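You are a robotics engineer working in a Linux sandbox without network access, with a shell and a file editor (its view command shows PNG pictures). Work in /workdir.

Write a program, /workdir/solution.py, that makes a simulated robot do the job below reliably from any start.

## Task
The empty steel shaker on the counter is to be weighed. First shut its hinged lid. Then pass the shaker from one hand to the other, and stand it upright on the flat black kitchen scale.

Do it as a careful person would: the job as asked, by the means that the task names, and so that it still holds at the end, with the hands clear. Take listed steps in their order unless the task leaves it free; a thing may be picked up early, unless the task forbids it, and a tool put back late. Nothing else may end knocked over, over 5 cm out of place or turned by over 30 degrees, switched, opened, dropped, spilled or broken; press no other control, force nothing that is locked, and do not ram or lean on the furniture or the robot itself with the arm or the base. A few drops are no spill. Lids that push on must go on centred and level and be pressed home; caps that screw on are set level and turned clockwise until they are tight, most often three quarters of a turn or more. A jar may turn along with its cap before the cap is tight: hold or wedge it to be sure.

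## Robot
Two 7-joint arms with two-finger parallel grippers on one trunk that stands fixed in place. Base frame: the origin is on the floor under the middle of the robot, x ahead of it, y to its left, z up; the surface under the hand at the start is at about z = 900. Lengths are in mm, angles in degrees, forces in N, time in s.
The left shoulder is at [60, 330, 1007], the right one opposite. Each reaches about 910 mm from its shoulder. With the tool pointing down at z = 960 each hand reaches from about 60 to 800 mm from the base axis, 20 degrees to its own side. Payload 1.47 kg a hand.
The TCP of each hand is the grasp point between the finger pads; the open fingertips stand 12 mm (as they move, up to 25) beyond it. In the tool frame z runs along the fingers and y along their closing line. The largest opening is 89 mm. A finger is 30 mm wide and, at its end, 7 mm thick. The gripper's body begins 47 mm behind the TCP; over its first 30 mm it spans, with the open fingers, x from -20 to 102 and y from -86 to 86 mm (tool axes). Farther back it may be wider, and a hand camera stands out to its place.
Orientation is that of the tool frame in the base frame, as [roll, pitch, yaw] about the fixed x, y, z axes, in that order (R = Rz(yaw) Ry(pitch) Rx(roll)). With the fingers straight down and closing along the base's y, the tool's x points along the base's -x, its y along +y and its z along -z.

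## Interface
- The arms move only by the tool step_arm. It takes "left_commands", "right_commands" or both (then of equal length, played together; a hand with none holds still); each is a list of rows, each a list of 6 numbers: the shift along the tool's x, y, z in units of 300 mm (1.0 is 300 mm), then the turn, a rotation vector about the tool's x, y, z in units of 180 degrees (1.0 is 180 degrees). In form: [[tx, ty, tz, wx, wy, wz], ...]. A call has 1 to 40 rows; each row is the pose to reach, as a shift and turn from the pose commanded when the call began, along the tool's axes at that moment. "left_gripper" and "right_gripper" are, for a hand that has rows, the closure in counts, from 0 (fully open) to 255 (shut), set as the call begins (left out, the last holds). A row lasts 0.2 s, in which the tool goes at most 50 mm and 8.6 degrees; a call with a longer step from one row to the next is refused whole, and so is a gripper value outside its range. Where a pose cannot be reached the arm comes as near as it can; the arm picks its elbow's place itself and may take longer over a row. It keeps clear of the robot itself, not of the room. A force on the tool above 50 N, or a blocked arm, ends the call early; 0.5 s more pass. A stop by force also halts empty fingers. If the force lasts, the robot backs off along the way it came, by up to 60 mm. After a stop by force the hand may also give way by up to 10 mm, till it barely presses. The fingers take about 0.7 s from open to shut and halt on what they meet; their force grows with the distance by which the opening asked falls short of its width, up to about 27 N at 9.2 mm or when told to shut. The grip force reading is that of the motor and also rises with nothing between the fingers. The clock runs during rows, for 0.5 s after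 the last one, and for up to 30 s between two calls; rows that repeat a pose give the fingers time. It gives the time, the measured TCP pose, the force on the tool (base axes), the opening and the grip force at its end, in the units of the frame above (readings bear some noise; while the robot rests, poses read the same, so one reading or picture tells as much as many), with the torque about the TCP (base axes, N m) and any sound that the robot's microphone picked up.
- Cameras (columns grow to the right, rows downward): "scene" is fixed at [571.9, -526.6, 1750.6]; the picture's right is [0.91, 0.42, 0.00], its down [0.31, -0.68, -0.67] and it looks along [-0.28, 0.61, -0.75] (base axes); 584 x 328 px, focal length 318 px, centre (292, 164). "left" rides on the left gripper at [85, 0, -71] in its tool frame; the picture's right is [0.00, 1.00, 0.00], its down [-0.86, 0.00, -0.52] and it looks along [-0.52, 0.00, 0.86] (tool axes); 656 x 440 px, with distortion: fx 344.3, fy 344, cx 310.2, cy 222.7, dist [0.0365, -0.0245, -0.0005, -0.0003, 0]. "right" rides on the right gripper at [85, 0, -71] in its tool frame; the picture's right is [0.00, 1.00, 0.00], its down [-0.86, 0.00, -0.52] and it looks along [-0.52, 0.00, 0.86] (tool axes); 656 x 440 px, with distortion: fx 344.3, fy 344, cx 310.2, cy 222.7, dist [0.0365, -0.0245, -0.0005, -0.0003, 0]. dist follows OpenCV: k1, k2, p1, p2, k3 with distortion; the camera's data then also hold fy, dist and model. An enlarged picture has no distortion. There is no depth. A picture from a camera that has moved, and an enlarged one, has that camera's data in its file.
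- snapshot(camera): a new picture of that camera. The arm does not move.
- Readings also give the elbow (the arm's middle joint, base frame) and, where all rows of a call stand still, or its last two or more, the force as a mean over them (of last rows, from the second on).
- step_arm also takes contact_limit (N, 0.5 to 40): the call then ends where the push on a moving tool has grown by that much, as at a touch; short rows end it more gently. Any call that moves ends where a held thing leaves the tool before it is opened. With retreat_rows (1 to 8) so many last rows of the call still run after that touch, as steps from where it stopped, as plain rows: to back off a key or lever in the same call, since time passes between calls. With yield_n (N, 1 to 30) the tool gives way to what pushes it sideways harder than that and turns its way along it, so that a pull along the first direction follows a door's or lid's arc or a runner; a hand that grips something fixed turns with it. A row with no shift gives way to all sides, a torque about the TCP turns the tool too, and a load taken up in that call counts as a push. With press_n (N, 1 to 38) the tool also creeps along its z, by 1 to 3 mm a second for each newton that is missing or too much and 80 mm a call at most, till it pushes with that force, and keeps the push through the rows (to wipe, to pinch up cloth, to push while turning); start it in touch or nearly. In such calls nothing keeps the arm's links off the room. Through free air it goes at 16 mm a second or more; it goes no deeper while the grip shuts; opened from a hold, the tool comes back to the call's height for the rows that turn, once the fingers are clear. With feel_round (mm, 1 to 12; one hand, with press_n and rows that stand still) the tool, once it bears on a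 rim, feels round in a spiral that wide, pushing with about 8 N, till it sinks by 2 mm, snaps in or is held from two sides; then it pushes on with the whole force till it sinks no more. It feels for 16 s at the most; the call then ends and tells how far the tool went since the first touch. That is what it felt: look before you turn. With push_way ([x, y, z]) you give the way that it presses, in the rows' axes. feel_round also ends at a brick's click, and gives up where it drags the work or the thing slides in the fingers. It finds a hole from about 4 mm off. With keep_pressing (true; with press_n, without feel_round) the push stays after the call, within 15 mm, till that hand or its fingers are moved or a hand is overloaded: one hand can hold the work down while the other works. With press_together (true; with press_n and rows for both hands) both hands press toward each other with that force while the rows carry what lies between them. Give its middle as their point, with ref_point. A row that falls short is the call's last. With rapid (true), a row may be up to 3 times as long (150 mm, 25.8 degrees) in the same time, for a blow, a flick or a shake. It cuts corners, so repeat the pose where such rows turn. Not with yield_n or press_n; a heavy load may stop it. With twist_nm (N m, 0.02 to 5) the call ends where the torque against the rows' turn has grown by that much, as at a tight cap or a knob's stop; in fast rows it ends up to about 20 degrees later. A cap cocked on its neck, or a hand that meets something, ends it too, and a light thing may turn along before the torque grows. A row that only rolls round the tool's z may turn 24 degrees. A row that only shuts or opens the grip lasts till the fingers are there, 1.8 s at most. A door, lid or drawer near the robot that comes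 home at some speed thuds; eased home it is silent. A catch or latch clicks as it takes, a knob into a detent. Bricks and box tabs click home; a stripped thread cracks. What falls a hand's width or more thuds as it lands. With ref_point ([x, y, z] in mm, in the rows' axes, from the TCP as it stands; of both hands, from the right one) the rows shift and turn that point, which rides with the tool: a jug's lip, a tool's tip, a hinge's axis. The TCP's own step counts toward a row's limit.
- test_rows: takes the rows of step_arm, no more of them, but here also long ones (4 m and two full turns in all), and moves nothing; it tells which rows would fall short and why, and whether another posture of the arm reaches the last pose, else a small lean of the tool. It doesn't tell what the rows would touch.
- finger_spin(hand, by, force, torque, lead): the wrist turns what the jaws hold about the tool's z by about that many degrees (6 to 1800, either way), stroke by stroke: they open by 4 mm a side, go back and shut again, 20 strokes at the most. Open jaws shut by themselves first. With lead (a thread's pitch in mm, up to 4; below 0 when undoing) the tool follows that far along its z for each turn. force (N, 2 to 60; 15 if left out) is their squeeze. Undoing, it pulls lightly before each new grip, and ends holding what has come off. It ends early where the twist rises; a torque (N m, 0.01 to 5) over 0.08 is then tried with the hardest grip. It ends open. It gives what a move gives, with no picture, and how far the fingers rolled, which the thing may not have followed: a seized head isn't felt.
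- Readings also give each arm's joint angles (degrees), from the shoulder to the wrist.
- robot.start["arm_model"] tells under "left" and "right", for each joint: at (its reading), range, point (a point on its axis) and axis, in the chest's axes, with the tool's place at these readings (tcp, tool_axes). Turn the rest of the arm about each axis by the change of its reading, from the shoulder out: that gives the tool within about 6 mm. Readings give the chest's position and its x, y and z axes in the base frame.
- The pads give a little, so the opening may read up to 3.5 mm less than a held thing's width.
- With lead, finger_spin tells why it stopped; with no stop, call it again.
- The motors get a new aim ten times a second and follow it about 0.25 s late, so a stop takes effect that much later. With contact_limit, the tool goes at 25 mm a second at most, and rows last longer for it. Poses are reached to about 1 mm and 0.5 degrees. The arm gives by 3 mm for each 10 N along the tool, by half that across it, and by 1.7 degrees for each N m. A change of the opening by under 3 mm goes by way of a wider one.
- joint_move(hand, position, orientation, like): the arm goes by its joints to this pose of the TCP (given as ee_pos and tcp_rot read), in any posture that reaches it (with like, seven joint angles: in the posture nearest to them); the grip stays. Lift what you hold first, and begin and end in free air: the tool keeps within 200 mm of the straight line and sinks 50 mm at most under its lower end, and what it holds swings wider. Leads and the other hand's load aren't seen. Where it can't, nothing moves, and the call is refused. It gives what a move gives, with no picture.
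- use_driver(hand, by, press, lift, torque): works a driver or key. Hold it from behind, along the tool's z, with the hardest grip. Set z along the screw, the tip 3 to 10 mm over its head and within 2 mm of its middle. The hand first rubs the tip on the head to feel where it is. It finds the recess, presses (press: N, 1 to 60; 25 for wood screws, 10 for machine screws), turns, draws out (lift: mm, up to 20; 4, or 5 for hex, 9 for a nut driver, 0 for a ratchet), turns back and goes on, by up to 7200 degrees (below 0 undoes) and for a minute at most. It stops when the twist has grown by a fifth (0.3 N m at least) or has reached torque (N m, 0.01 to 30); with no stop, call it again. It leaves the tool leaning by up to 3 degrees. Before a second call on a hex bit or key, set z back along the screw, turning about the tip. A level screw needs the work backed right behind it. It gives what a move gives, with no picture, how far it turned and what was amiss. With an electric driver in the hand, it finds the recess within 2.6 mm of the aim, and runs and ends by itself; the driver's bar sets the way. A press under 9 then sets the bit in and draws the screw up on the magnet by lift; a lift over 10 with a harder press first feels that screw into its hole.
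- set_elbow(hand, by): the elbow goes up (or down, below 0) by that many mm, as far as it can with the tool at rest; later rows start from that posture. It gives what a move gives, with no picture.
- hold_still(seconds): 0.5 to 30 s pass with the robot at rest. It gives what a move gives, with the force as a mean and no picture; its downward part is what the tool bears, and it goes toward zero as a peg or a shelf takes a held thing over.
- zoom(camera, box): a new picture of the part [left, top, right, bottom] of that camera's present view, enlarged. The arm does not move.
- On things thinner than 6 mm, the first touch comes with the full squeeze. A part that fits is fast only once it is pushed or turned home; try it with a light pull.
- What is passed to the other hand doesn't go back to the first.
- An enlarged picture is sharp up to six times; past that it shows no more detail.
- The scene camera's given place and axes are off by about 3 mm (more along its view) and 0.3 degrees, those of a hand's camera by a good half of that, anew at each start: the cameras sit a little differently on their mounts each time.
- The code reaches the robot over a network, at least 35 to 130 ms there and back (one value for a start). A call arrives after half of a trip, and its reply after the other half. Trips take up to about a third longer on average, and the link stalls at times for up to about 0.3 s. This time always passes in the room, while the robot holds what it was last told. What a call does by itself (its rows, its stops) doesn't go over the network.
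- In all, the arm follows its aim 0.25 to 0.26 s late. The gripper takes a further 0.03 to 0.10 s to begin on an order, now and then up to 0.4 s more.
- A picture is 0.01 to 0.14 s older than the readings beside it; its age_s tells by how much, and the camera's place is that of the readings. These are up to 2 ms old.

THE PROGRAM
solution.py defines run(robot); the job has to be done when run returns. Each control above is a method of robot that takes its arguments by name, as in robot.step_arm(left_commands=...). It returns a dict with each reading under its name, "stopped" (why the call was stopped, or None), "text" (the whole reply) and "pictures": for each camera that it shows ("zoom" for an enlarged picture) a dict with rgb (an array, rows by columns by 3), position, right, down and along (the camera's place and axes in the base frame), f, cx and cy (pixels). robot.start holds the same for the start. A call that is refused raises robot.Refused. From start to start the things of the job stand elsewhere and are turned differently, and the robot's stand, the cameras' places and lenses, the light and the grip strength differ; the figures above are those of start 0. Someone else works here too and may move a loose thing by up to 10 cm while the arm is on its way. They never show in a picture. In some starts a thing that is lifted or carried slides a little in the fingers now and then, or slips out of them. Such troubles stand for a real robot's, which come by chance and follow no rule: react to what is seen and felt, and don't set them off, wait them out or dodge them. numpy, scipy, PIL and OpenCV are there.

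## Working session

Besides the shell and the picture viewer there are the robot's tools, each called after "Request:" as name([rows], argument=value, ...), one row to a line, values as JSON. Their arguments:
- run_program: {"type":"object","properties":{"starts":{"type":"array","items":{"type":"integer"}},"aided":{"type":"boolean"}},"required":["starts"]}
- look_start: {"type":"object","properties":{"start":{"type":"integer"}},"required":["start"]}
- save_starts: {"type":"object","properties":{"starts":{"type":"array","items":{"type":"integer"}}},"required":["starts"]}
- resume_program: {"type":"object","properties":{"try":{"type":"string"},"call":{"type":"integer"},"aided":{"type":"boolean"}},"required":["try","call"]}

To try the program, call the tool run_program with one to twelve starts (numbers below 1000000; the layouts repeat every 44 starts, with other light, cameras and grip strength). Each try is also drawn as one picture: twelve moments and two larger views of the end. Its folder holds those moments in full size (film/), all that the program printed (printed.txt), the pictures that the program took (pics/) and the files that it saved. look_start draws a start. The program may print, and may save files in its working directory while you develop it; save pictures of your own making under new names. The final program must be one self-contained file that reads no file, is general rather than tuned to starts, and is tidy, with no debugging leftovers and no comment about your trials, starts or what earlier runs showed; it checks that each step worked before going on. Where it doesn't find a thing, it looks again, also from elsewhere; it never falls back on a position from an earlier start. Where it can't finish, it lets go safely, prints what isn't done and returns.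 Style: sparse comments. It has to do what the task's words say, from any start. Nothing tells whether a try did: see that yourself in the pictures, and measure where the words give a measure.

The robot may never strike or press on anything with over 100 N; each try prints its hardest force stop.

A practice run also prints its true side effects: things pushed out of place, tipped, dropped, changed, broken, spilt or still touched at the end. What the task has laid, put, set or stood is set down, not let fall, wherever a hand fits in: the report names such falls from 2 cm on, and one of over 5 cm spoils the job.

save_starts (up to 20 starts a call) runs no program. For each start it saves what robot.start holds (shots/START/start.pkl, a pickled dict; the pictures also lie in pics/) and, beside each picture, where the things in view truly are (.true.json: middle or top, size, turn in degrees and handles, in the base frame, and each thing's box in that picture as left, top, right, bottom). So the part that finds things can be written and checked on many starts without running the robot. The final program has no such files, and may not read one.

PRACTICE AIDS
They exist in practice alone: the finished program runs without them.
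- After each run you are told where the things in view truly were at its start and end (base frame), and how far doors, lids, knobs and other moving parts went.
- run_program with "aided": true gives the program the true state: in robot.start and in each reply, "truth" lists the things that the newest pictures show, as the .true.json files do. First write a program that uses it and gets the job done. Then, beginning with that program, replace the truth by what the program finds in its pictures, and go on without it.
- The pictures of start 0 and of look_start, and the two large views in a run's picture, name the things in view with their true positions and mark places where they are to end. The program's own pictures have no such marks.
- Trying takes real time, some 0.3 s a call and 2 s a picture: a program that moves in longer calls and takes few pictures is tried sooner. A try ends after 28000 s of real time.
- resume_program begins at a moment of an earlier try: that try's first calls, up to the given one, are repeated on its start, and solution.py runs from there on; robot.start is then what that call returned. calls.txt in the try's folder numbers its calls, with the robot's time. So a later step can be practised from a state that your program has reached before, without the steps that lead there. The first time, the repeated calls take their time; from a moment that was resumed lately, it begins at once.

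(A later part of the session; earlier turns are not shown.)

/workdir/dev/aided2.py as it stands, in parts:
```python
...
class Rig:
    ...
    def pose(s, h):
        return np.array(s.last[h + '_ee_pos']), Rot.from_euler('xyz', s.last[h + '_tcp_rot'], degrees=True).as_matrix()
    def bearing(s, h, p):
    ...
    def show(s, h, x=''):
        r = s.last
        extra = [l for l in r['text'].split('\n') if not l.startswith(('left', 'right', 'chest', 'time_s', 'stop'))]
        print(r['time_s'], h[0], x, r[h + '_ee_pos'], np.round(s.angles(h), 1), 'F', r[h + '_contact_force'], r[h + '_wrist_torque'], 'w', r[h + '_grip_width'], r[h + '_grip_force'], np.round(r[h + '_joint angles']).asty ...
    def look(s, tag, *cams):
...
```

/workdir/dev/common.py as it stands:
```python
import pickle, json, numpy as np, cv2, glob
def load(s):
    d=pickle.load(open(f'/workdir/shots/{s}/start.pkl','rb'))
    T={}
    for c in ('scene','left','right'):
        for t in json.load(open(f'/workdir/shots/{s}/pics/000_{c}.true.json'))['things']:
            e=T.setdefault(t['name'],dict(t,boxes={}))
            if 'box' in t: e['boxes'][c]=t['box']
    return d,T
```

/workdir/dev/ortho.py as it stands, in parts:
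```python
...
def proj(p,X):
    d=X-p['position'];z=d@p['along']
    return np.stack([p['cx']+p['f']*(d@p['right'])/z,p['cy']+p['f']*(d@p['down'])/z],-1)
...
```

```bash
cd /workdir/dev; cat > vision.py <<'EOF'
import cv2
import numpy as np
from scipy import ndimage
from scipy.spatial.transform import Rotation as Rot

COUNTER = 900.0
UP = np.array([0.0, 0.0, 1.0])
HANDS = ("left", "right")
WORK_AREA = ((220.0, 720.0), (-480.0, 680.0))

# Shaker frame: origin under the middle of the can, x toward the handle, z up.
CAN = (45.0, 0.0, 130.0)
LID = (46.0, 130.0, 136.0)
BLOCK = ((48.0, -20.5, 0.5), (97.5, 20.5, 75.5))
POST = ((47.0, -15.5, 76.0), (69.0, 15.5, 130.0))
STRAP = ((-6.0, -14.5, 135.0), (60.0, 14.5, 140.5))
HINGE = np.array([59.0, 0.0, 135.0])
SHAKER_MIDDLE = np.array([26.0, 0.0, 0.0])
LID_OPEN, LID_ON_CATCH = 100.0, 7.0

# Scale frame: origin under its middle, x away from the display, z up.
SCALE = (110.0, 85.0, 18.0)
SCALE_CORNER = 18.0
DISPLAY = ((-101.0, -30.0, 18.0), (-73.0, 30.0, 18.0))
PAN = np.array([18.0, 0.0, 18.0])


# ---------------------------------------------------------------- geometry

def wrap(angle):
    return (angle + 180.0) % 360.0 - 180.0


def heading(v):
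    return np.degrees(np.arctan2(v[1], v[0]))


def toward(angle):
    return np.array([np.cos(np.radians(angle)), np.sin(np.radians(angle)), 0.0])


def turn(rotvec):
    return Rot.from_rotvec(rotvec, degrees=True).as_matrix()


class Frame:
    def __init__(self, origin, axes):
        self.origin = np.array(origin, float)
        self.axes = axes

    def out(self, points):
        return np.asarray(points, float) @ self.axes.T + self.origin

    def into(self, points):
        return (np.asarray(points, float) - self.origin) @ self.axes

    def __matmul__(self, other):
        return Frame(self.out(other.origin), self.axes @ other.axes)

    def inverse(self):
        return Frame(self.into(np.zeros(3)), self.axes.T)

    def shifted(self, by):
        return Frame(self.origin + by, self.axes)

    @property
    def yaw(self):
        return heading(self.axes[:, 0])

    @property
    def tilt(self):
        return np.degrees(np.arccos(np.clip(self.axes[2, 2], -1, 1)))


def upright(origin, yaw):
    return Frame(origin, turn(yaw * UP))


def about(point, rotvec):
    axes = turn(rotvec)
    return Frame(point - axes @ point, axes)


def slab(start, ray, low, high):
    ray = np.where(np.abs(ray) < 1e-9, 1e-9, ray)
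    a, b = (low - start) / ray, (high - start) / ray
    return np.minimum(a, b), np.maximum(a, b)


def behind_box(points, eye, box, inset=0.6):
    enter, leave = slab(points, eye - points, np.add(box[0], inset), np.subtract(box[1], inset))
    return np.maximum(enter.max(1), 0) < np.minimum(leave.min(1), 1)


def behind_drum(points, eye, drum, inset=0.6):
    radius, foot, top = drum
    ray = eye - points
    a = (ray[:, :2] ** 2).sum(1) + 1e-9
    b = (ray[:, :2] * points[:, :2]).sum(1)
    c = (points[:, :2] ** 2).sum(1) - (radius - inset) ** 2
    root = np.sqrt(np.maximum(b * b - a * c, 0))
    enter, leave = slab(points[:, 2], ray[:, 2], foot + inset, top - inset)
    enter, leave = np.maximum(enter, (-b - root) / a), np.minimum(leave, (-b + root) / a)
    return np.maximum(enter, 0) < np.minimum(leave, 1)


# ---------------------------------------------------------------- outlines
# An outline is an array of rows: a point on an edge, then the edge's direction.

def line(a, b, spacing=4.0):
    a, b = np.array(a, float), np.array(b, float)
    length = np.linalg.norm(b - a)
    t = np.linspace(3.0, length - 3.0, max(int(length / spacing), 2))[:, None]
    way = (b - a) / length
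    return np.hstack([a + t * way, np.broadcast_to(way, (len(t), 3))])


def arc(centre, radius, start=0.0, span=360.0, count=72):
    t = np.radians(start + span * (np.arange(count) + 0.5) / count)
    c, s, zero = np.cos(t), np.sin(t), np.zeros(count)
    return np.hstack([np.add(centre, radius * np.c_[c, s, zero]), np.c_[-s, c, zero]])


def box_edges(box, foot=True, sides=True):
    (x0, y0, z0), (x1, y1, z1) = box
    corners = [(x0, y0), (x1, y0), (x1, y1), (x0, y1)]
    edges = []
    for a, b in zip(corners, corners[1:] + corners[:1]):
        edges.append(line((*a, z1), (*b, z1)))
        if foot:
            edges.append(line((*a, z0), (*b, z0)))
        if sides:
            edges.append(line((*a, z0), (*a, z1)))
    return np.vstack(edges)


def moved(edges, frame):
    return np.hstack([frame.out(edges[:, :3]), edges[:, 3:] @ frame.axes.T])


CAN_EDGES = np.vstack([arc((0, 0, z), CAN[0]) for z in CAN[1:]])
HANDLE_EDGES = np.vstack([box_edges(BLOCK), box_edges(POST, foot=False)])
LID_EDGES = np.vstack([arc((0, 0, z), LID[0]) for z in LID[1:]] + [box_edges(STRAP, False, False)])


def can_outline(eye, lid=None):
    half = np.degrees(np.arccos(min(CAN[0] / np.hypot(*eye[:2]), 1.0)))
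    feet = [CAN[0] * toward(heading(eye) + side * half) for side in (-1, 1) if half > 20]
    edges = np.vstack([CAN_EDGES] + [line(p, p + CAN[2] * UP) for p in feet])
    return edges[~behind_drum(edges[:, :3], eye, CAN, 0.1)]


def shaker_outline(eye, lid):
    swing = about(HINGE, (0, lid, 0))
    edges = np.vstack([can_outline(eye), HANDLE_EDGES, moved(LID_EDGES, swing)])
    points = edges[:, :3]
    hidden = behind_drum(points, eye, CAN) | behind_box(points, eye, BLOCK) | behind_box(points, eye, POST)
    points, eye = swing.into(points), swing.into(eye)
    hidden |= behind_drum(points, eye, LID, 0.1) | behind_box(points, eye, STRAP)
    return edges[~hidden]


def scale_rim(z):
    x, y, r = SCALE[0], SCALE[1], SCALE_CORNER
    half = np.vstack([line((x, r - y, z), (x, y - r, z), 6), arc((x - r, y - r, z), r, 0, 90, 4),
                      line((x - r, y, z), (r - x, y, z), 6), arc((r - x, y - r, z), r, 90, 90, 4)])
    return np.vstack([half, moved(half, upright((0, 0, 0), 180))])


SCALE_TOP, SCALE_FOOT = scale_rim(SCALE[2] - 1), scale_rim(3.0)
DISPLAY_EDGES = box_edges(DISPLAY, False, False)


def scale_outline(eye, lid=None):
    outward = np.cross(SCALE_TOP[:, 3:], UP)
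    facing = ((eye - SCALE_TOP[:, :3]) * outward).sum(1) > 0
    return np.vstack([SCALE_TOP[~facing], SCALE_FOOT[facing], DISPLAY_EDGES])


# ---------------------------------------------------------------- pictures

def tool_frame(reading, hand):
    axes = Rot.from_euler("xyz", reading[hand + "_tcp_rot"], degrees=True).as_matrix()
    return Frame(reading[hand + "_ee_pos"], axes)


def hand_boxes(reading, camera):
    boxes = []
    for hand in HANDS:
        gap = reading[hand + "_grip_width"] / 2
        tip = 27 - 12 * (gap / 45) ** 2
        parts = [((-17, gap - 1, -60), (17, gap + 16, tip)), ((-17, -gap - 16, -60), (17, 1 - gap, tip)),
                 ((-20, gap, -70), (20, gap + 42, tip - 38)), ((-20, -gap - 42, -70), (20, -gap, tip - 38)),
                 ((-22, -60, -80), (22, 60, -45)), ((-45, -60, -290), (45, 60, -75))]
        if hand != camera:
            parts.append(((40, -24, -115), (105, 24, -55)))
        boxes.append((tool_frame(reading, hand), parts))
    return boxes


class View:
    """A picture with its camera, its edges and the hands that block it."""
    BINS = 12

    def __init__(self, picture, blocks):
        self.eye = np.array(picture["position"], float)
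        self.axes = np.array([picture[k] for k in ("right", "down", "along")], float).T
        self.focal = np.array([picture["f"], picture.get("fy", picture["f"])], float)
        self.centre = np.array([picture["cx"], picture["cy"]], float) - 0.5
        self.dist = np.array(picture.get("dist", np.zeros(5)), float)
        self.blocks = blocks
        grey = picture["rgb"].astype(np.float32).mean(2)
        self.size = np.array(grey.shape[::-1])
        shade = np.log(cv2.GaussianBlur(grey, (0, 0), 0.9) + 0.25 * np.percentile(grey, 80) + 1)
        self.slope = np.dstack([cv2.Scharr(shade, cv2.CV_32F, *d) / 32 for d in ((1, 0), (0, 1))])
        self.gaps = self._edge_gaps()

    def _edge_gaps(self):
        """For each edge direction, every pixel's distance to the nearest such edge."""
        gx, gy = self.slope[..., 0], self.slope[..., 1]
        edge = cv2.Canny((gx * 1e4).astype(np.int16), (gy * 1e4).astype(np.int16), 120, 250, L2gradient=True) > 0
        bins = np.arctan2(gy, gx) / np.pi * self.BINS
        maps = []
        for k in range(self.BINS):
            alike = np.abs((bins - k + self.BINS / 2) % self.BINS - self.BINS / 2) < 1.1
            maps.append(cv2.distanceTransform((~(edge & alike)).astype(np.uint8), cv2.DIST_L2, 3))
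        return np.minimum(maps, 500)

    def project(self, points):
        local = (points - self.eye) @ self.axes
        depth = np.maximum(local[..., 2], 1.0)
        flat = local[..., :2] / depth[..., None]
        r2 = np.minimum((flat ** 2).sum(-1, keepdims=True), 1.6)
        return flat * (1 + self.dist[0] * r2 + self.dist[1] * r2 ** 2) * self.focal + self.centre, depth

    def inside(self, pixels):
        return ((pixels > 2) & (pixels < self.size - 3)).all(-1)

    def outline(self, shape, frame, lid):
        """The shape's unblocked edge points (base frame) and their normals in the picture."""
        edges = moved(shape(frame.into(self.eye), lid), frame)
        for tool, parts in self.blocks:
            points, eye = tool.into(edges[:, :3]), tool.into(self.eye)
            edges = edges[~np.any([behind_box(points, eye, part, 0) for part in parts], 0)]
        points = edges[:, :3]
        along = self.project(points + edges[:, 3:])[0] - self.project(points)[0]
        along /= np.linalg.norm(along, axis=1, keepdims=True) + 1e-9
        return points, along[:, ::-1] * (1, -1)

    def support(self, shape, frame, lid, shifts, slack):
        """For each shift: edge points matched, points that match by chance, points in sight."""
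        points, normals = self.outline(shape, frame, lid)
        bins = np.round(np.arctan2(normals[:, 1], normals[:, 0]) / np.pi * self.BINS).astype(int)
        pixels, depth = self.project(points + shifts[:, None])
        seen = self.inside(pixels)
        col, row = np.moveaxis(np.clip(np.round(pixels), 0, self.size - 1).astype(int), -1, 0)
        width = np.hypot(slack * self.focal[0] / depth, 1.0)
        hit, chance = (np.exp(-0.5 * (self.gaps[(bins + k) % self.BINS, row, col] / width) ** 2) * seen
                       for k in (0, self.BINS // 2))
        return np.array([hit.sum(1), chance.sum(1), seen.sum(1)])

    def edge_offsets(self, pixels, normals, reach):
        """Distance along each normal to the likeliest edge within reach, and its strength."""
        t = np.linspace(-1, 1, 41)
        probes = (pixels[:, None] + (reach[:, None] * t)[..., None] * normals[:, None]).astype(np.float32)
        slope = cv2.remap(self.slope, probes[..., 0], probes[..., 1], cv2.INTER_LINEAR)
        across = np.abs((slope * normals[:, None]).sum(-1))
        across *= (across / (np.linalg.norm(slope, axis=-1) + 1e-6)) ** 6
        peak = across >= ndimage.maximum_filter1d(across, 3, axis=1)
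        peak[:, [0, -1]] = False
        strength = peak * across ** 2 / (across ** 2 + 0.02 ** 2)
        best = (strength * across ** 0.3 * np.exp(-1.5 * t ** 2)).argmax(1)
        return t[best] * reach, strength[np.arange(len(best)), best]


class Sighting:
    def __init__(self, frame, lid=0.0, match=0.0, seen=0):
        self.frame, self.lid, self.match, self.seen = frame, lid, match, seen


# How far a fit may stray: shift x, y, z (mm), turn x, y, z and lid (degrees), in the thing's own axes.
STANDING = np.array([30, 30, 0.01, 0.01, 0.01, 30, 0.01])
HELD = np.array([15, 0.5, 15, 0.3, 15, 0.3, 0.01])
LOOSE = np.array([20, 20, 20, 10, 15, 20, 0.01])
CAMERA_ERROR = 1.2
NO_SHIFT = np.zeros((1, 3))


def nudged(frame, change):
    return frame @ about(np.array([50.0, 0, 80]), change[3:6]).shifted(change[:3])


def refine(views, shape, guess, freedom, reaches=(9, 7, 5, 4, 3, 2.5, 2)):
    """Fits the outline to the pictures' edges; each camera may sit a little off."""
    frame, lid = guess.frame, guess.lid
    spread = np.r_[freedom[:6], [CAMERA_ERROR * max(1, np.linalg.norm(v.eye - frame.origin) / 250) for v in views
                                 for _ in range(3)]]
    state = np.zeros(len(spread))
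    for reach in reaches:
        normal, pull = np.diag(spread ** -2.0), -state / spread ** 2
        matched = seen = 0
        for k, view in enumerate(views):
            own = slice(6 + 3 * k, 9 + 3 * k)
            placed = nudged(frame, state).shifted(state[own])
            points, normals = view.outline(shape, placed, lid)
            pixels, depth = view.project(points)
            keep = view.inside(pixels)
            if keep.sum() < 10:
                continue
            points, normals, pixels = points[keep], normals[keep], pixels[keep]
            per_mm = view.focal[0] / depth[keep]
            span = np.maximum(reach * per_mm, 2.5)
            offset, strength = view.edge_offsets(pixels, normals, span)
            local = placed.into(points)
            jacobian = np.zeros((len(points), len(state)))
            for j in [*range(6), *range(own.start, own.stop)]:
                trial = state.copy()
                trial[j] += 0.1
                there = nudged(frame, trial).shifted(trial[own]).out(local)
                jacobian[:, j] = ((view.project(there)[0] - pixels) * normals).sum(1) / 0.1
            weight = strength / (1 + (3 * offset / span) ** 2) / (8 * (0.5 + (0.6 * per_mm) ** 2))
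            normal += jacobian.T @ (weight[:, None] * jacobian)
            pull += jacobian.T @ (weight * offset)
            matched += ((strength > 0.2) & (np.abs(offset) < np.hypot(1.3 * per_mm, 1.0))).sum()
            seen += len(points)
        state += np.linalg.solve(normal, pull)
    return Sighting(nudged(frame, state), lid, matched / max(seen, 1), seen)


def grid(half, step):
    t = np.arange(-half, half + step / 2, step)
    return np.array([(x, y, 0.0) for x in t for y in t])


def scores(views, shape, frame, lid, shifts, slack):
    hit, chance, seen = sum(view.support(shape, frame, lid, shifts, slack) for view in views)
    return (hit - 0.5 * chance) / (seen + 60)


def best_places(views, shape, guesses, shifts, slack, count, apart):
    """The best distinct poses among the guesses, each tried at all the shifts."""
    table = np.array([scores(views, shape, g.frame, g.lid, shifts, slack) for g in guesses])
    found = []
    for index in np.argsort(-table, axis=None)[:3000]:
        i, j = np.unravel_index(index, table.shape)
        new = Sighting(guesses[i].frame.shifted(shifts[j]), guesses[i].lid, table[i, j])
        if all(old.lid != new.lid or distance(old.frame, new.frame) > apart for old in found):
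            found.append(new)
            if len(found) == count:
                break
    return found


def distance(a, b):
    marks = [(0, 0, 0), (90, 0, 0), (0, 0, 130)]
    return np.linalg.norm(a.out(marks) - b.out(marks), axis=1).max()


def tiles(area, size):
    return [(x, y) for x in np.arange(area[0][0] + size / 2, area[0][1], size)
            for y in np.arange(area[1][0] + size / 2, area[1][1], size)]


def best_fit(views, shape, guesses, freedom):
    fits = [refine(views, shape, guess, freedom) for guess in guesses]
    return max(fits, key=lambda fit: fit.match * fit.seen / (fit.seen + 60))


def search_shaker(views, area=WORK_AREA, level=COUNTER, lids=(LID_OPEN, 0.0)):
    cells = [Sighting(upright((x, y, level), 0)) for x, y in tiles(area, 100)]
    cans = best_places(views, can_outline, cells, grid(47.5, 5), 3.5, 5, 20)
    guesses = [Sighting(upright(can.frame.origin, yaw), lid)
               for can in cans if can.match > 0.6 * cans[0].match for yaw in range(0, 360, 10) for lid in lids]
    guesses = best_places(views, shaker_outline, guesses or cans, grid(4, 4), 3.0, 4, 25)
    return best_fit(views, shaker_outline, guesses, STANDING)


def search_scale(views, area=WORK_AREA):
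    cells = [Sighting(upright((x, y, COUNTER), yaw)) for x, y in tiles(area, 168) for yaw in range(-90, 90, 10)]
    rough = best_places(views, scale_outline, cells, grid(77, 14), 8.0, 3, 50)
    guesses = [Sighting(upright(g.frame.origin, g.frame.yaw + flip + d))
               for g in rough for flip in (0, 180) for d in (-4, 0, 4)]
    return best_fit(views, scale_outline, best_places(views, scale_outline, guesses, grid(12, 4), 3.0, 3, 30), STANDING)
EOF
cat > vt.py <<'EOF'
from common import *
import vision as V, time, sys
def true_frame(T):
    sh=T['steel shaker']; f=V.upright((0,0,0),sh['yaw'])@V.Frame((0,0,0),V.turn((0,-sh['tilt'],0)))
    return f.shifted(np.array(sh['centre'])-f.out((26,0,65)))
def draw(pic,view,shape,s,k=2,col=(0,255,0),im=None):
    if im is None: im=cv2.resize(pic['rgb'],None,fx=k,fy=k,interpolation=cv2.INTER_CUBIC)
    P,N=view.outline(shape,s.frame,s.lid); px=(view.project(P)[0]+.5)*k-.5
    for p in px: cv2.circle(im,(int(round(p[0])),int(round(p[1]))),1,col,-1)
    return im,px
def err(s,f):
    return np.round(f.into(s.frame.out((60,0,80)))-(60,0,80),1), np.round(V.Rot.from_matrix(f.axes.T@s.frame.axes).as_rotvec(degrees=True),1)
def one(s):
    d,T=load(s); t=time.time()
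    views=[V.View(p,V.hand_boxes(d,c)) for c,p in d['pictures'].items()]
    a=V.search_shaker(views); t1=time.time(); b=V.search_scale(views)
    e=err(a,true_frame(T))
    return f"{s} {e[0][:2]} {e[1][2]} lid {a.lid} m {a.match:.2f} {a.seen} | {np.round(b.frame.out(V.PAN)-T['kitchen scale pan']['top'],1)[:2]} {b.frame.yaw:.1f} m {b.match:.2f} {b.seen} t {t1-t:.1f} {time.time()-t1:.1f}"
if __name__=='__main__':
    from multiprocessing import Pool
    with Pool(2) as p:
        for r in p.imap(one,range(32)): print(r)
EOF
OMP_NUM_THREADS=1 python3 vt.py
```

```text
0 [-0.7  3.1] 1.6 lid 100.0 m 0.62 831 | [1.  2.4] 0.0 m 0.83 426 t 3.7 3.9
1 [-0.5  2.1] 3.8 lid 100.0 m 0.59 993 | [ 1.7 -1.6] 0.2 m 0.88 313 t 2.2 3.4
2 [1.5 0.5] 2.8 lid 100.0 m 0.64 740 | [ 0.2 -0.2] -0.1 m 0.92 328 t 1.9 3.3
3 [-0.1  2. ] -1.5 lid 100.0 m 0.63 1013 | [-1.3  0.2] -0.0 m 0.75 460 t 2.2 3.8
4 [-3.6 -1.6] 0.1 lid 100.0 m 0.59 1112 | [-1.1 -0.2] 0.3 m 0.77 430 t 2.1 3.4
5 [-1.3 -1.9] -1.9 lid 100.0 m 0.64 756 | [-0.2  3.1] 0.2 m 0.87 380 t 2.2 3.7
6 [-1.1 -0.2] -1.8 lid 100.0 m 0.63 1122 | [ 1. -2.] 0.1 m 0.80 437 t 2.0 3.3
7 [-1.5  0.4] 0.8 lid 100.0 m 0.62 1124 | [-2.   1.2] 0.3 m 0.66 385 t 2.6 3.9
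8 [ 0.1 -0.1] -4.1 lid 100.0 m 0.60 781 | [ 1. -1.] -0.2 m 0.82 456 t 2.0 3.4
9 [-1.8 -2.1] 0.4 lid 100.0 m 0.66 1157 | [0.7 2.1] 0.3 m 0.80 463 t 2.6 3.8
10 [ 2.4 -1.2] -1.2 lid 100.0 m 0.64 1183 | [1.4 1.5] 0.2 m 0.79 466 t 2.0 3.4
11 [ 2.1 -0.7] -1.3 lid 100.0 m 0.62 874 | [ 0.7 -1.8] -0.0 m 0.81 472 t 2.1 3.8
12 [0.5 2.3] 1.7 lid 100.0 m 0.65 1116 | [0.5 0.2] 0.0 m 0.84 431 t 2.5 3.7
13 [1.4 1.2] 1.1 lid 100.0 m 0.67 1128 | [-0.4  1.3] 0.1 m 0.83 403 t 2.1 3.6
14 [ 0.2 -0.8] -0.7 lid 100.0 m 0.64 966 | [ 0.1 -2.4] -0.2 m 0.83 390 t 2.1 3.4
15 [ 0.4 -1.1] 0.1 lid 100.0 m 0.71 1002 | [-1.7 -1.4] -0.3 m 0.79 401 t 2.4 3.6
16 [ 0.1 -4.3] 0.4 lid 100.0 m 0.61 1157 | [1.3 2.4] -0.1 m 0.94 440 t 2.1 3.5
17 [2.9 5.5] 2.5 lid 0.0 m 0.60 654 | [1.1 1.8] 0.1 m 0.82 368 t 2.9 3.7
18 [-0.5 -1.9] -3.1 lid 100.0 m 0.57 1087 | [ 0.9 -0.5] -0.1 m 0.86 470 t 2.2 3.8
19 [ 1.  -1.1] -0.8 lid 100.0 m 0.70 877 | [-0.8 -0.4] -0.2 m 0.78 479 t 2.3 4.0
20 [0.1 1.8] 1.8 lid 100.0 m 0.64 1050 | [2.2 0.5] 0.0 m 0.75 468 t 2.2 3.9
21 [-0.3 -4.2] -0.7 lid 100.0 m 0.66 797 | [-3.  -1.7] -0.3 m 0.77 383 t 2.3 3.9
22 [-1.   0.8] 1.2 lid 100.0 m 0.61 1069 | [ 1.5 -1.6] -0.2 m 0.89 403 t 2.5 3.7
23 [-0.7  2.1] -0.1 lid 100.0 m 0.67 1065 | [ 2.6 -0.5] 0.1 m 0.74 473 t 2.4 4.0
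24 [ 0.9 -0.4] 1.7 lid 100.0 m 0.74 790 | [-1.3 -1. ] -0.1 m 0.84 321 t 2.2 3.7
25 [-3.5  0.3] -0.1 lid 100.0 m 0.72 725 | [-0.8  0.5] -0.0 m 0.91 328 t 2.2 3.5
26 [ 0.1 -1. ] -7.3 lid 100.0 m 0.56 971 | [-1.1  0.6] -0.0 m 0.77 452 t 2.6 3.7
27 [-0.2  0.8] -0.5 lid 100.0 m 0.69 623 | [ 4.3 -1.2] -0.1 m 0.85 308 t 2.1 3.5
28 [ 1.3 -0.4] -0.7 lid 100.0 m 0.64 1044 | [ 2.2 -0.9] 0.0 m 0.84 421 t 2.2 3.7
29 [-0.  -0.2] 1.5 lid 100.0 m 0.68 743 | [-1.9 -2.2] -0.1 m 0.83 368 t 2.1 3.4
30 [ 0.1 -1.9] 4.2 lid 100.0 m 0.60 778 | [ 1.6 -1.8] -0.0 m 0.88 492 t 2.2 3.5
31 [0.2 1.4] 1.9 lid 100.0 m 0.64 1143 | [ 0.3 -0.7] 0.1 m 0.64 386 t 2.1 3.5
```

```bash
cd /workdir/dev; cat > ov.py <<'EOF'
from vt import *
def crop(im,px,size=(500,620)):
    px=np.clip(px,0,im.shape[1::-1]); c=(px.min(0)+px.max(0))/2; h=(px.max(0)-px.min(0)+40)
    k=min(size[0]/h[0],size[1]/h[1])
    return cv2.warpAffine(im,np.array([[k,0,size[0]/2-k*c[0]],[0,k,size[1]/2-k*c[1]]]),size,flags=cv2.INTER_AREA)
def save(ims,n=3):
    while len(ims)%n: ims.append(ims[0]*0)
    cv2.imwrite('/workdir/dev/v.jpg',np.vstack([np.hstack(ims[i:i+n]) for i in range(0,len(ims),n)])[...,::-1])
if __name__=='__main__':
    T,out=pickle.load(open('views6.pkl','rb')); f=true_frame(T); ims=[]
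    views=[V.View(z,[]) for s,z in out]
    s=V.refine(views,V.shaker_outline,V.Sighting(f,100),V.STANDING); print(err(s,f),s.match)
    for i in (1,2,3): ims.append(crop(*draw(out[i][1],views[i],V.shaker_outline,s)))
    L={t:(P,T,r) for t,P,T,r in pickle.load(open('log006_0.pkl','rb'))}
    for tag,c,lid in (('high','left',100),('closed0','left',0),('r70','right',0)):
        P,T,r=L[tag]; v=V.View(P[c],V.hand_boxes(r,c)); f=true_frame(T)
        s=V.refine([v],V.shaker_outline,V.Sighting(f,lid),V.STANDING if c=='left' else V.HELD); print(tag,err(s,f),s.match,s.seen)
        ims.append(crop(*draw(P[c],v,V.shaker_outline,s)))
    save(ims)
EOF
python3 ov.py
```

```text
(array([-0.4,  0.2,  0. ]), array([ 0. , -0. ,  0.3])) 0.59559902200489Traceback (most recent call last):
  File "/workdir/dev/ov.py", line 16, in <module>
    P,T,r=L[tag]; v=V.View(P[c],V.hand_boxes(r,c)); f=true_frame(T)
                                ~~~~~~~~~~~~^^^^^
  File "/workdir/dev/vision.py", line 190, in hand_boxes
    gap = reading[hand + "_grip_width"] / 2
          ~~~~~~~^^^^^^^^^^^^^^^^^^^^^^
KeyError: 'left_grip_width'
```

View /workdir/dev/v.jpg

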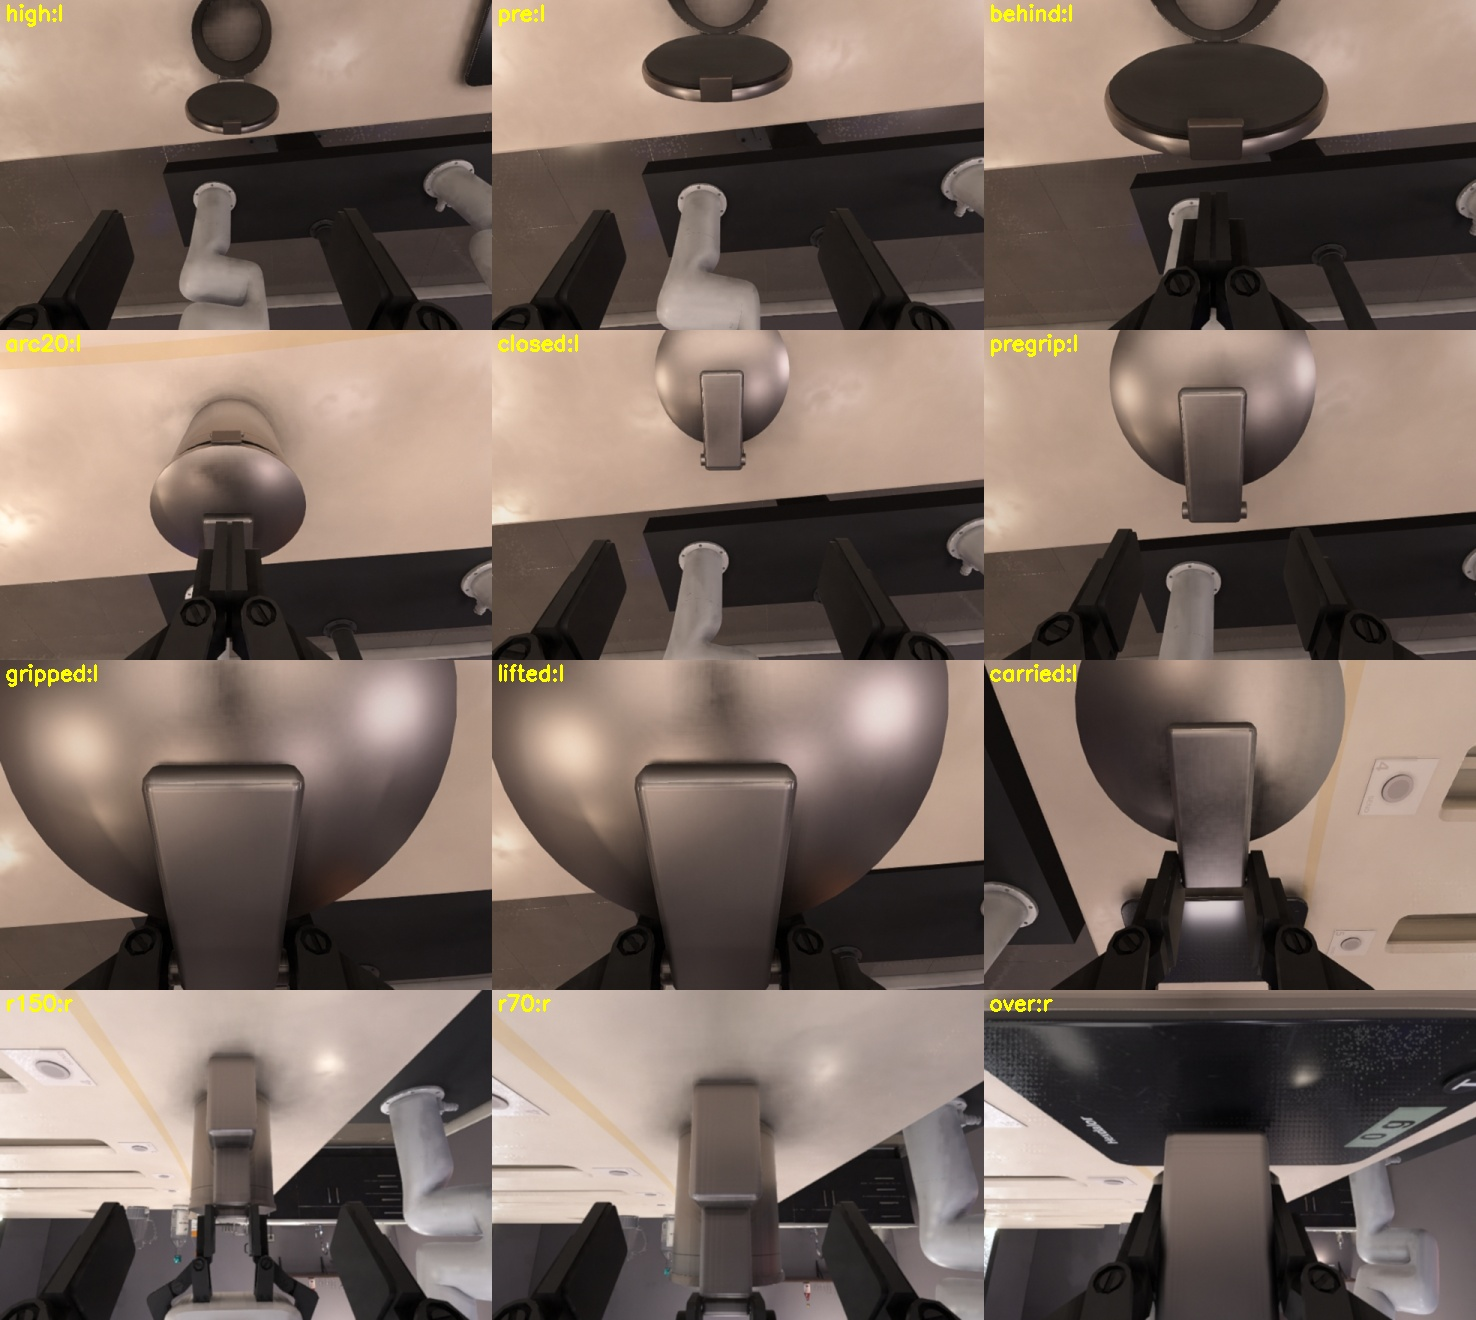

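```bash
cd /workdir/dev; sed -i 's/V.hand_boxes(r,c))/[])/' ov.py; python3 ov.py && echo ok
```

```text
(array([-0.4,  0.2,  0. ]), array([ 0. , -0. ,  0.3])) 0.59559902200489
high (array([ 1.6, -0.9, -0. ]), array([ 0. , -0. , -0.6])) 0.6816720257234726 311
closed0 (array([-1.2, -1.3, -0. ]), array([ 0. , -0. , -0.6])) 0.7851239669421488 242
r70 (array([-1.9, -0.1,  1. ]), array([-0.1, -0.1, -0.1])) 0.636963696369637 303
ok
```

View /workdir/dev/v.jpg

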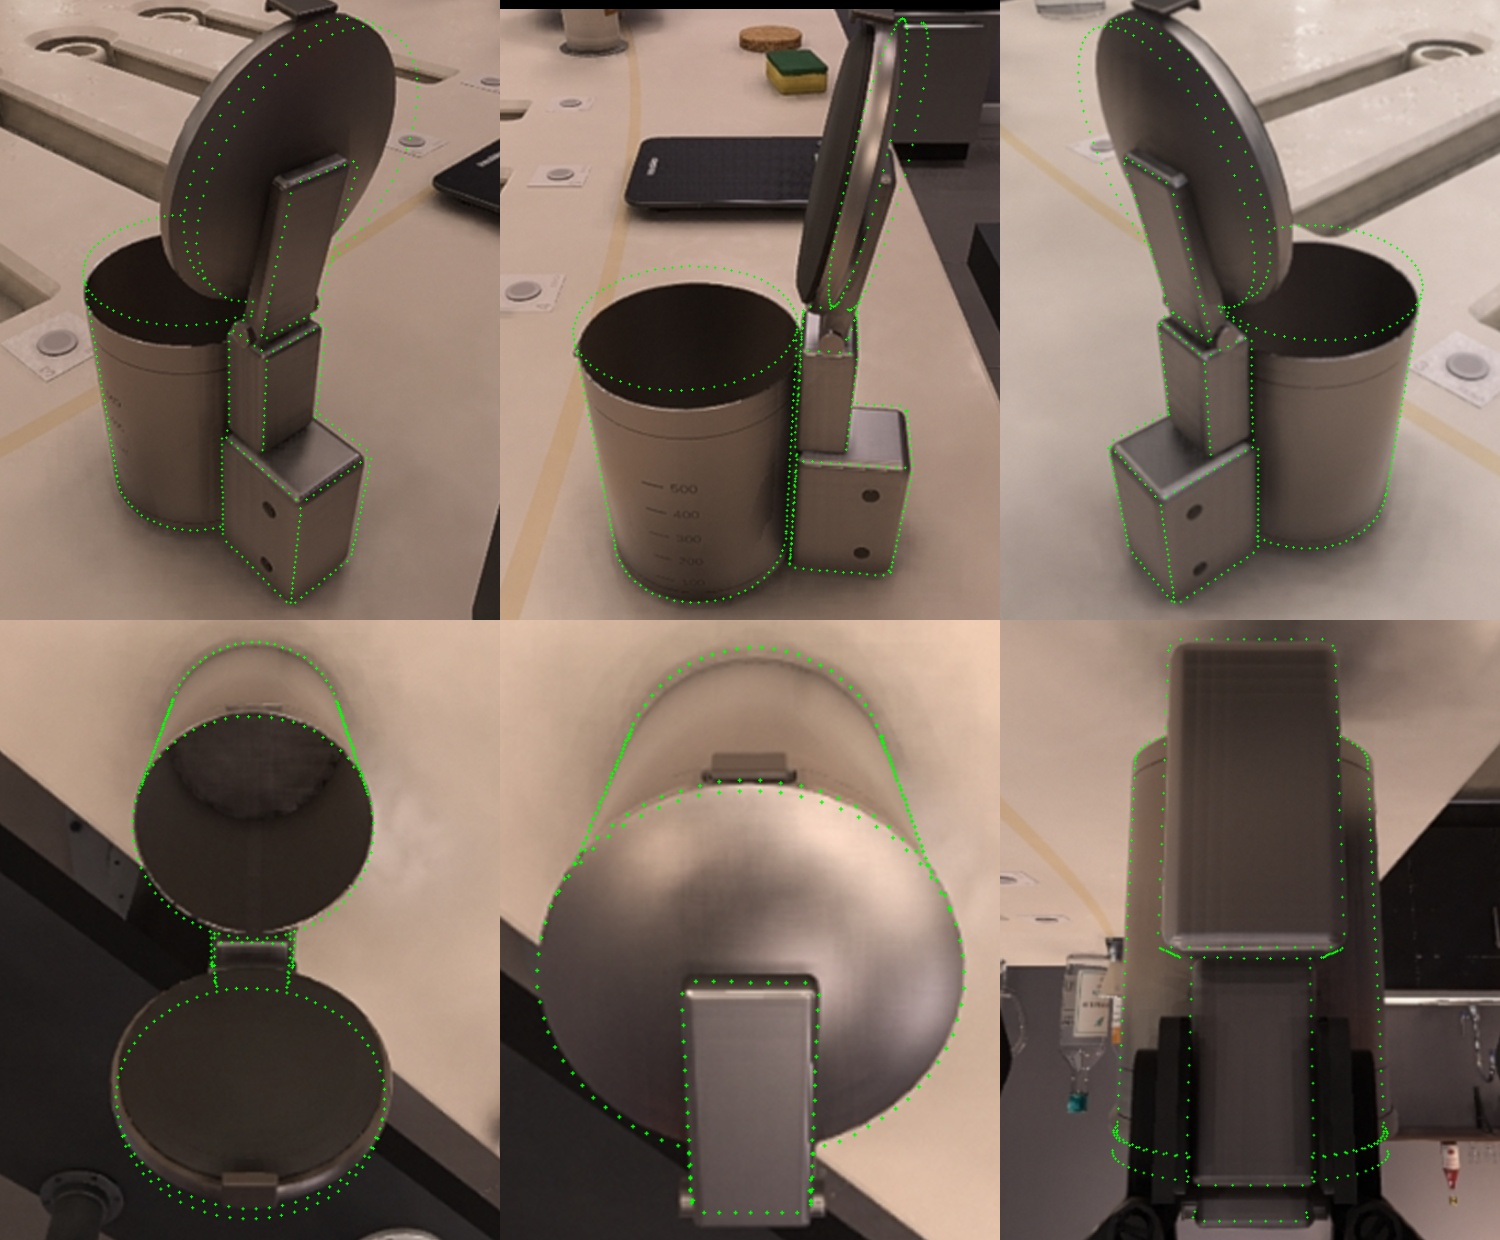

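```bash
cd /workdir/dev; cat > dims.py <<'EOF'
from vt import *
p=dict(cr=45,ct=122,cf=0,lr=47,l0=123,l1=130,bx0=48,bx1=97.5,by=20.5,bz0=.5,bz1=75.5,px0=47,px1=69,py=15.5,pz=130,sx0=-6,sx1=60,sy=14.5,sz=139,hx=59,hz=135)
def setp(p):
    V.CAN=(p['cr'],p['cf'],p['ct']);V.LID=(p['lr'],p['l0'],p['l1'])
    V.BLOCK=((p['bx0'],-p['by'],p['bz0']),(p['bx1'],p['by'],p['bz1']));V.POST=((p['px0'],-p['py'],p['bz1']),(p['px1'],p['py'],p['pz']))
    V.STRAP=((p['sx0'],-p['sy'],130),(p['sx1'],p['sy'],p['sz']));V.HINGE=np.array([p['hx'],0,p['hz']])
    V.CAN_EDGES = np.vstack([V.arc((0, 0, z), V.CAN[0]) for z in V.CAN[1:]])
    V.HANDLE_EDGES = np.vstack([V.box_edges(V.BLOCK), V.box_edges(V.POST, foot=False)])
    V.LID_EDGES = np.vstack([V.arc((0, 0, z), V.LID[0]) for z in V.LID[1:]] + [V.box_edges(V.STRAP, False, False)])
D=[]
T,out=pickle.load(open('views6.pkl','rb'))
for s,z in out: D.append([V.View(z,[]),true_frame(T),100,3])
for s in range(32):
    d,T=load(s)
    for c in ('left','right'): D.append([V.View(d['pictures'][c],V.hand_boxes(d,c)),true_frame(T),100,.5])
for f in glob.glob('log00[56]*.pkl'):
    for t,P,T,r in pickle.load(open(f,'rb')):
        c={'high':'left','closed0':'left','closed':'left','r150':'right','r70':'right','end':'right'}.get(t)
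        if c and T['steel shaker']['tilt']<5: D.append([V.View(P[c],[]),true_frame(T),T['shaker lid']['now'],1.5])
def score(F):
    tot=0
    for (v,f,lid,w),g in zip(D,F):
        P,N=v.outline(V.shaker_outline,g,lid); px,_=v.project(P); k=v.inside(px)
        if k.sum()<50: continue
        px=px[k].astype(np.float32); s=cv2.remap(v.slope,px[None,:,0],px[None,:,1],cv2.INTER_LINEAR)[0]
        tot+=w*np.sqrt(np.abs((s*N[k]).sum(1))).mean()
    return tot
for it in range(3):
    setp(p)
    F=[V.refine([v],V.shaker_outline,V.Sighting(f,lid),np.array([6,6,3,.01,.3,.4,0]),(3,2,2)).frame for v,f,lid,w in D]
    for k in p:
        if k in('hx','hz'): continue
        ds=np.array([-2,-1,0,1,2])*(1,.5,.25)[it]; sc=[]
        for x in ds: setp(dict(p,**{k:p[k]+x})); sc.append(score(F))
        p[k]+=float(ds[np.argmax(sc)])
    print(p,max(sc)); print(np.mean([f.into(g.origin) for (v,f,l,w),g in zip(D,F)],0))
EOF
time python3 dims.py
```

```text
{'cr': 45.0, 'ct': 122.0, 'cf': 0.0, 'lr': 47.0, 'l0': 121.0, 'l1': 129.0, 'bx0': 50.0, 'bx1': 96.5, 'by': 20.5, 'bz0': 2.5, 'bz1': 74.5, 'px0': 48.0, 'px1': 69.0, 'py': 15.5, 'pz': 129.0, 'sx0': -6.0, 'sx1': 62.0, 'sy': 14.5, 'sz': 140.0, 'hx': 59, 'hz': 135} 20.0027227218334
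[ 0.51343056 -0.43972751 -0.84948332]
{'cr': 45.0, 'ct': 122.0, 'cf': 0.0, 'lr': 47.0, 'l0': 121.0, 'l1': 128.5, 'bx0': 49.5, 'bx1': 96.5, 'by': 20.5, 'bz0': 3.0, 'bz1': 74.5, 'px0': 48.0, 'px1': 69.0, 'py': 15.5, 'pz': 129.0, 'sx0': -6.5, 'sx1': 62.5, 'sy': 14.5, 'sz': 140.0, 'hx': 59, 'hz': 135} 20.568587406936686
[ 0.5913296  -0.38555895 -0.70319415]
{'cr': 45.25, 'ct': 122.25, 'cf': 0.5, 'lr': 47.0, 'l0': 121.0, 'l1': 128.25, 'bx0': 49.0, 'bx1': 96.25, 'by': 20.25, 'bz0': 3.25, 'bz1': 74.25, 'px0': 47.75, 'px1': 69.25, 'py': 15.5, 'pz': 128.75, 'sx0': -6.5, 'sx1': 62.25, 'sy': 14.5, 'sz': 139.75, 'hx': 59, 'hz': 135} 20.646890411441596
[ 0.6255264  -0.33315815 -0.6787547 ]
real	0m40.353s
user	0m39.222s
sys	0m1.267s
```

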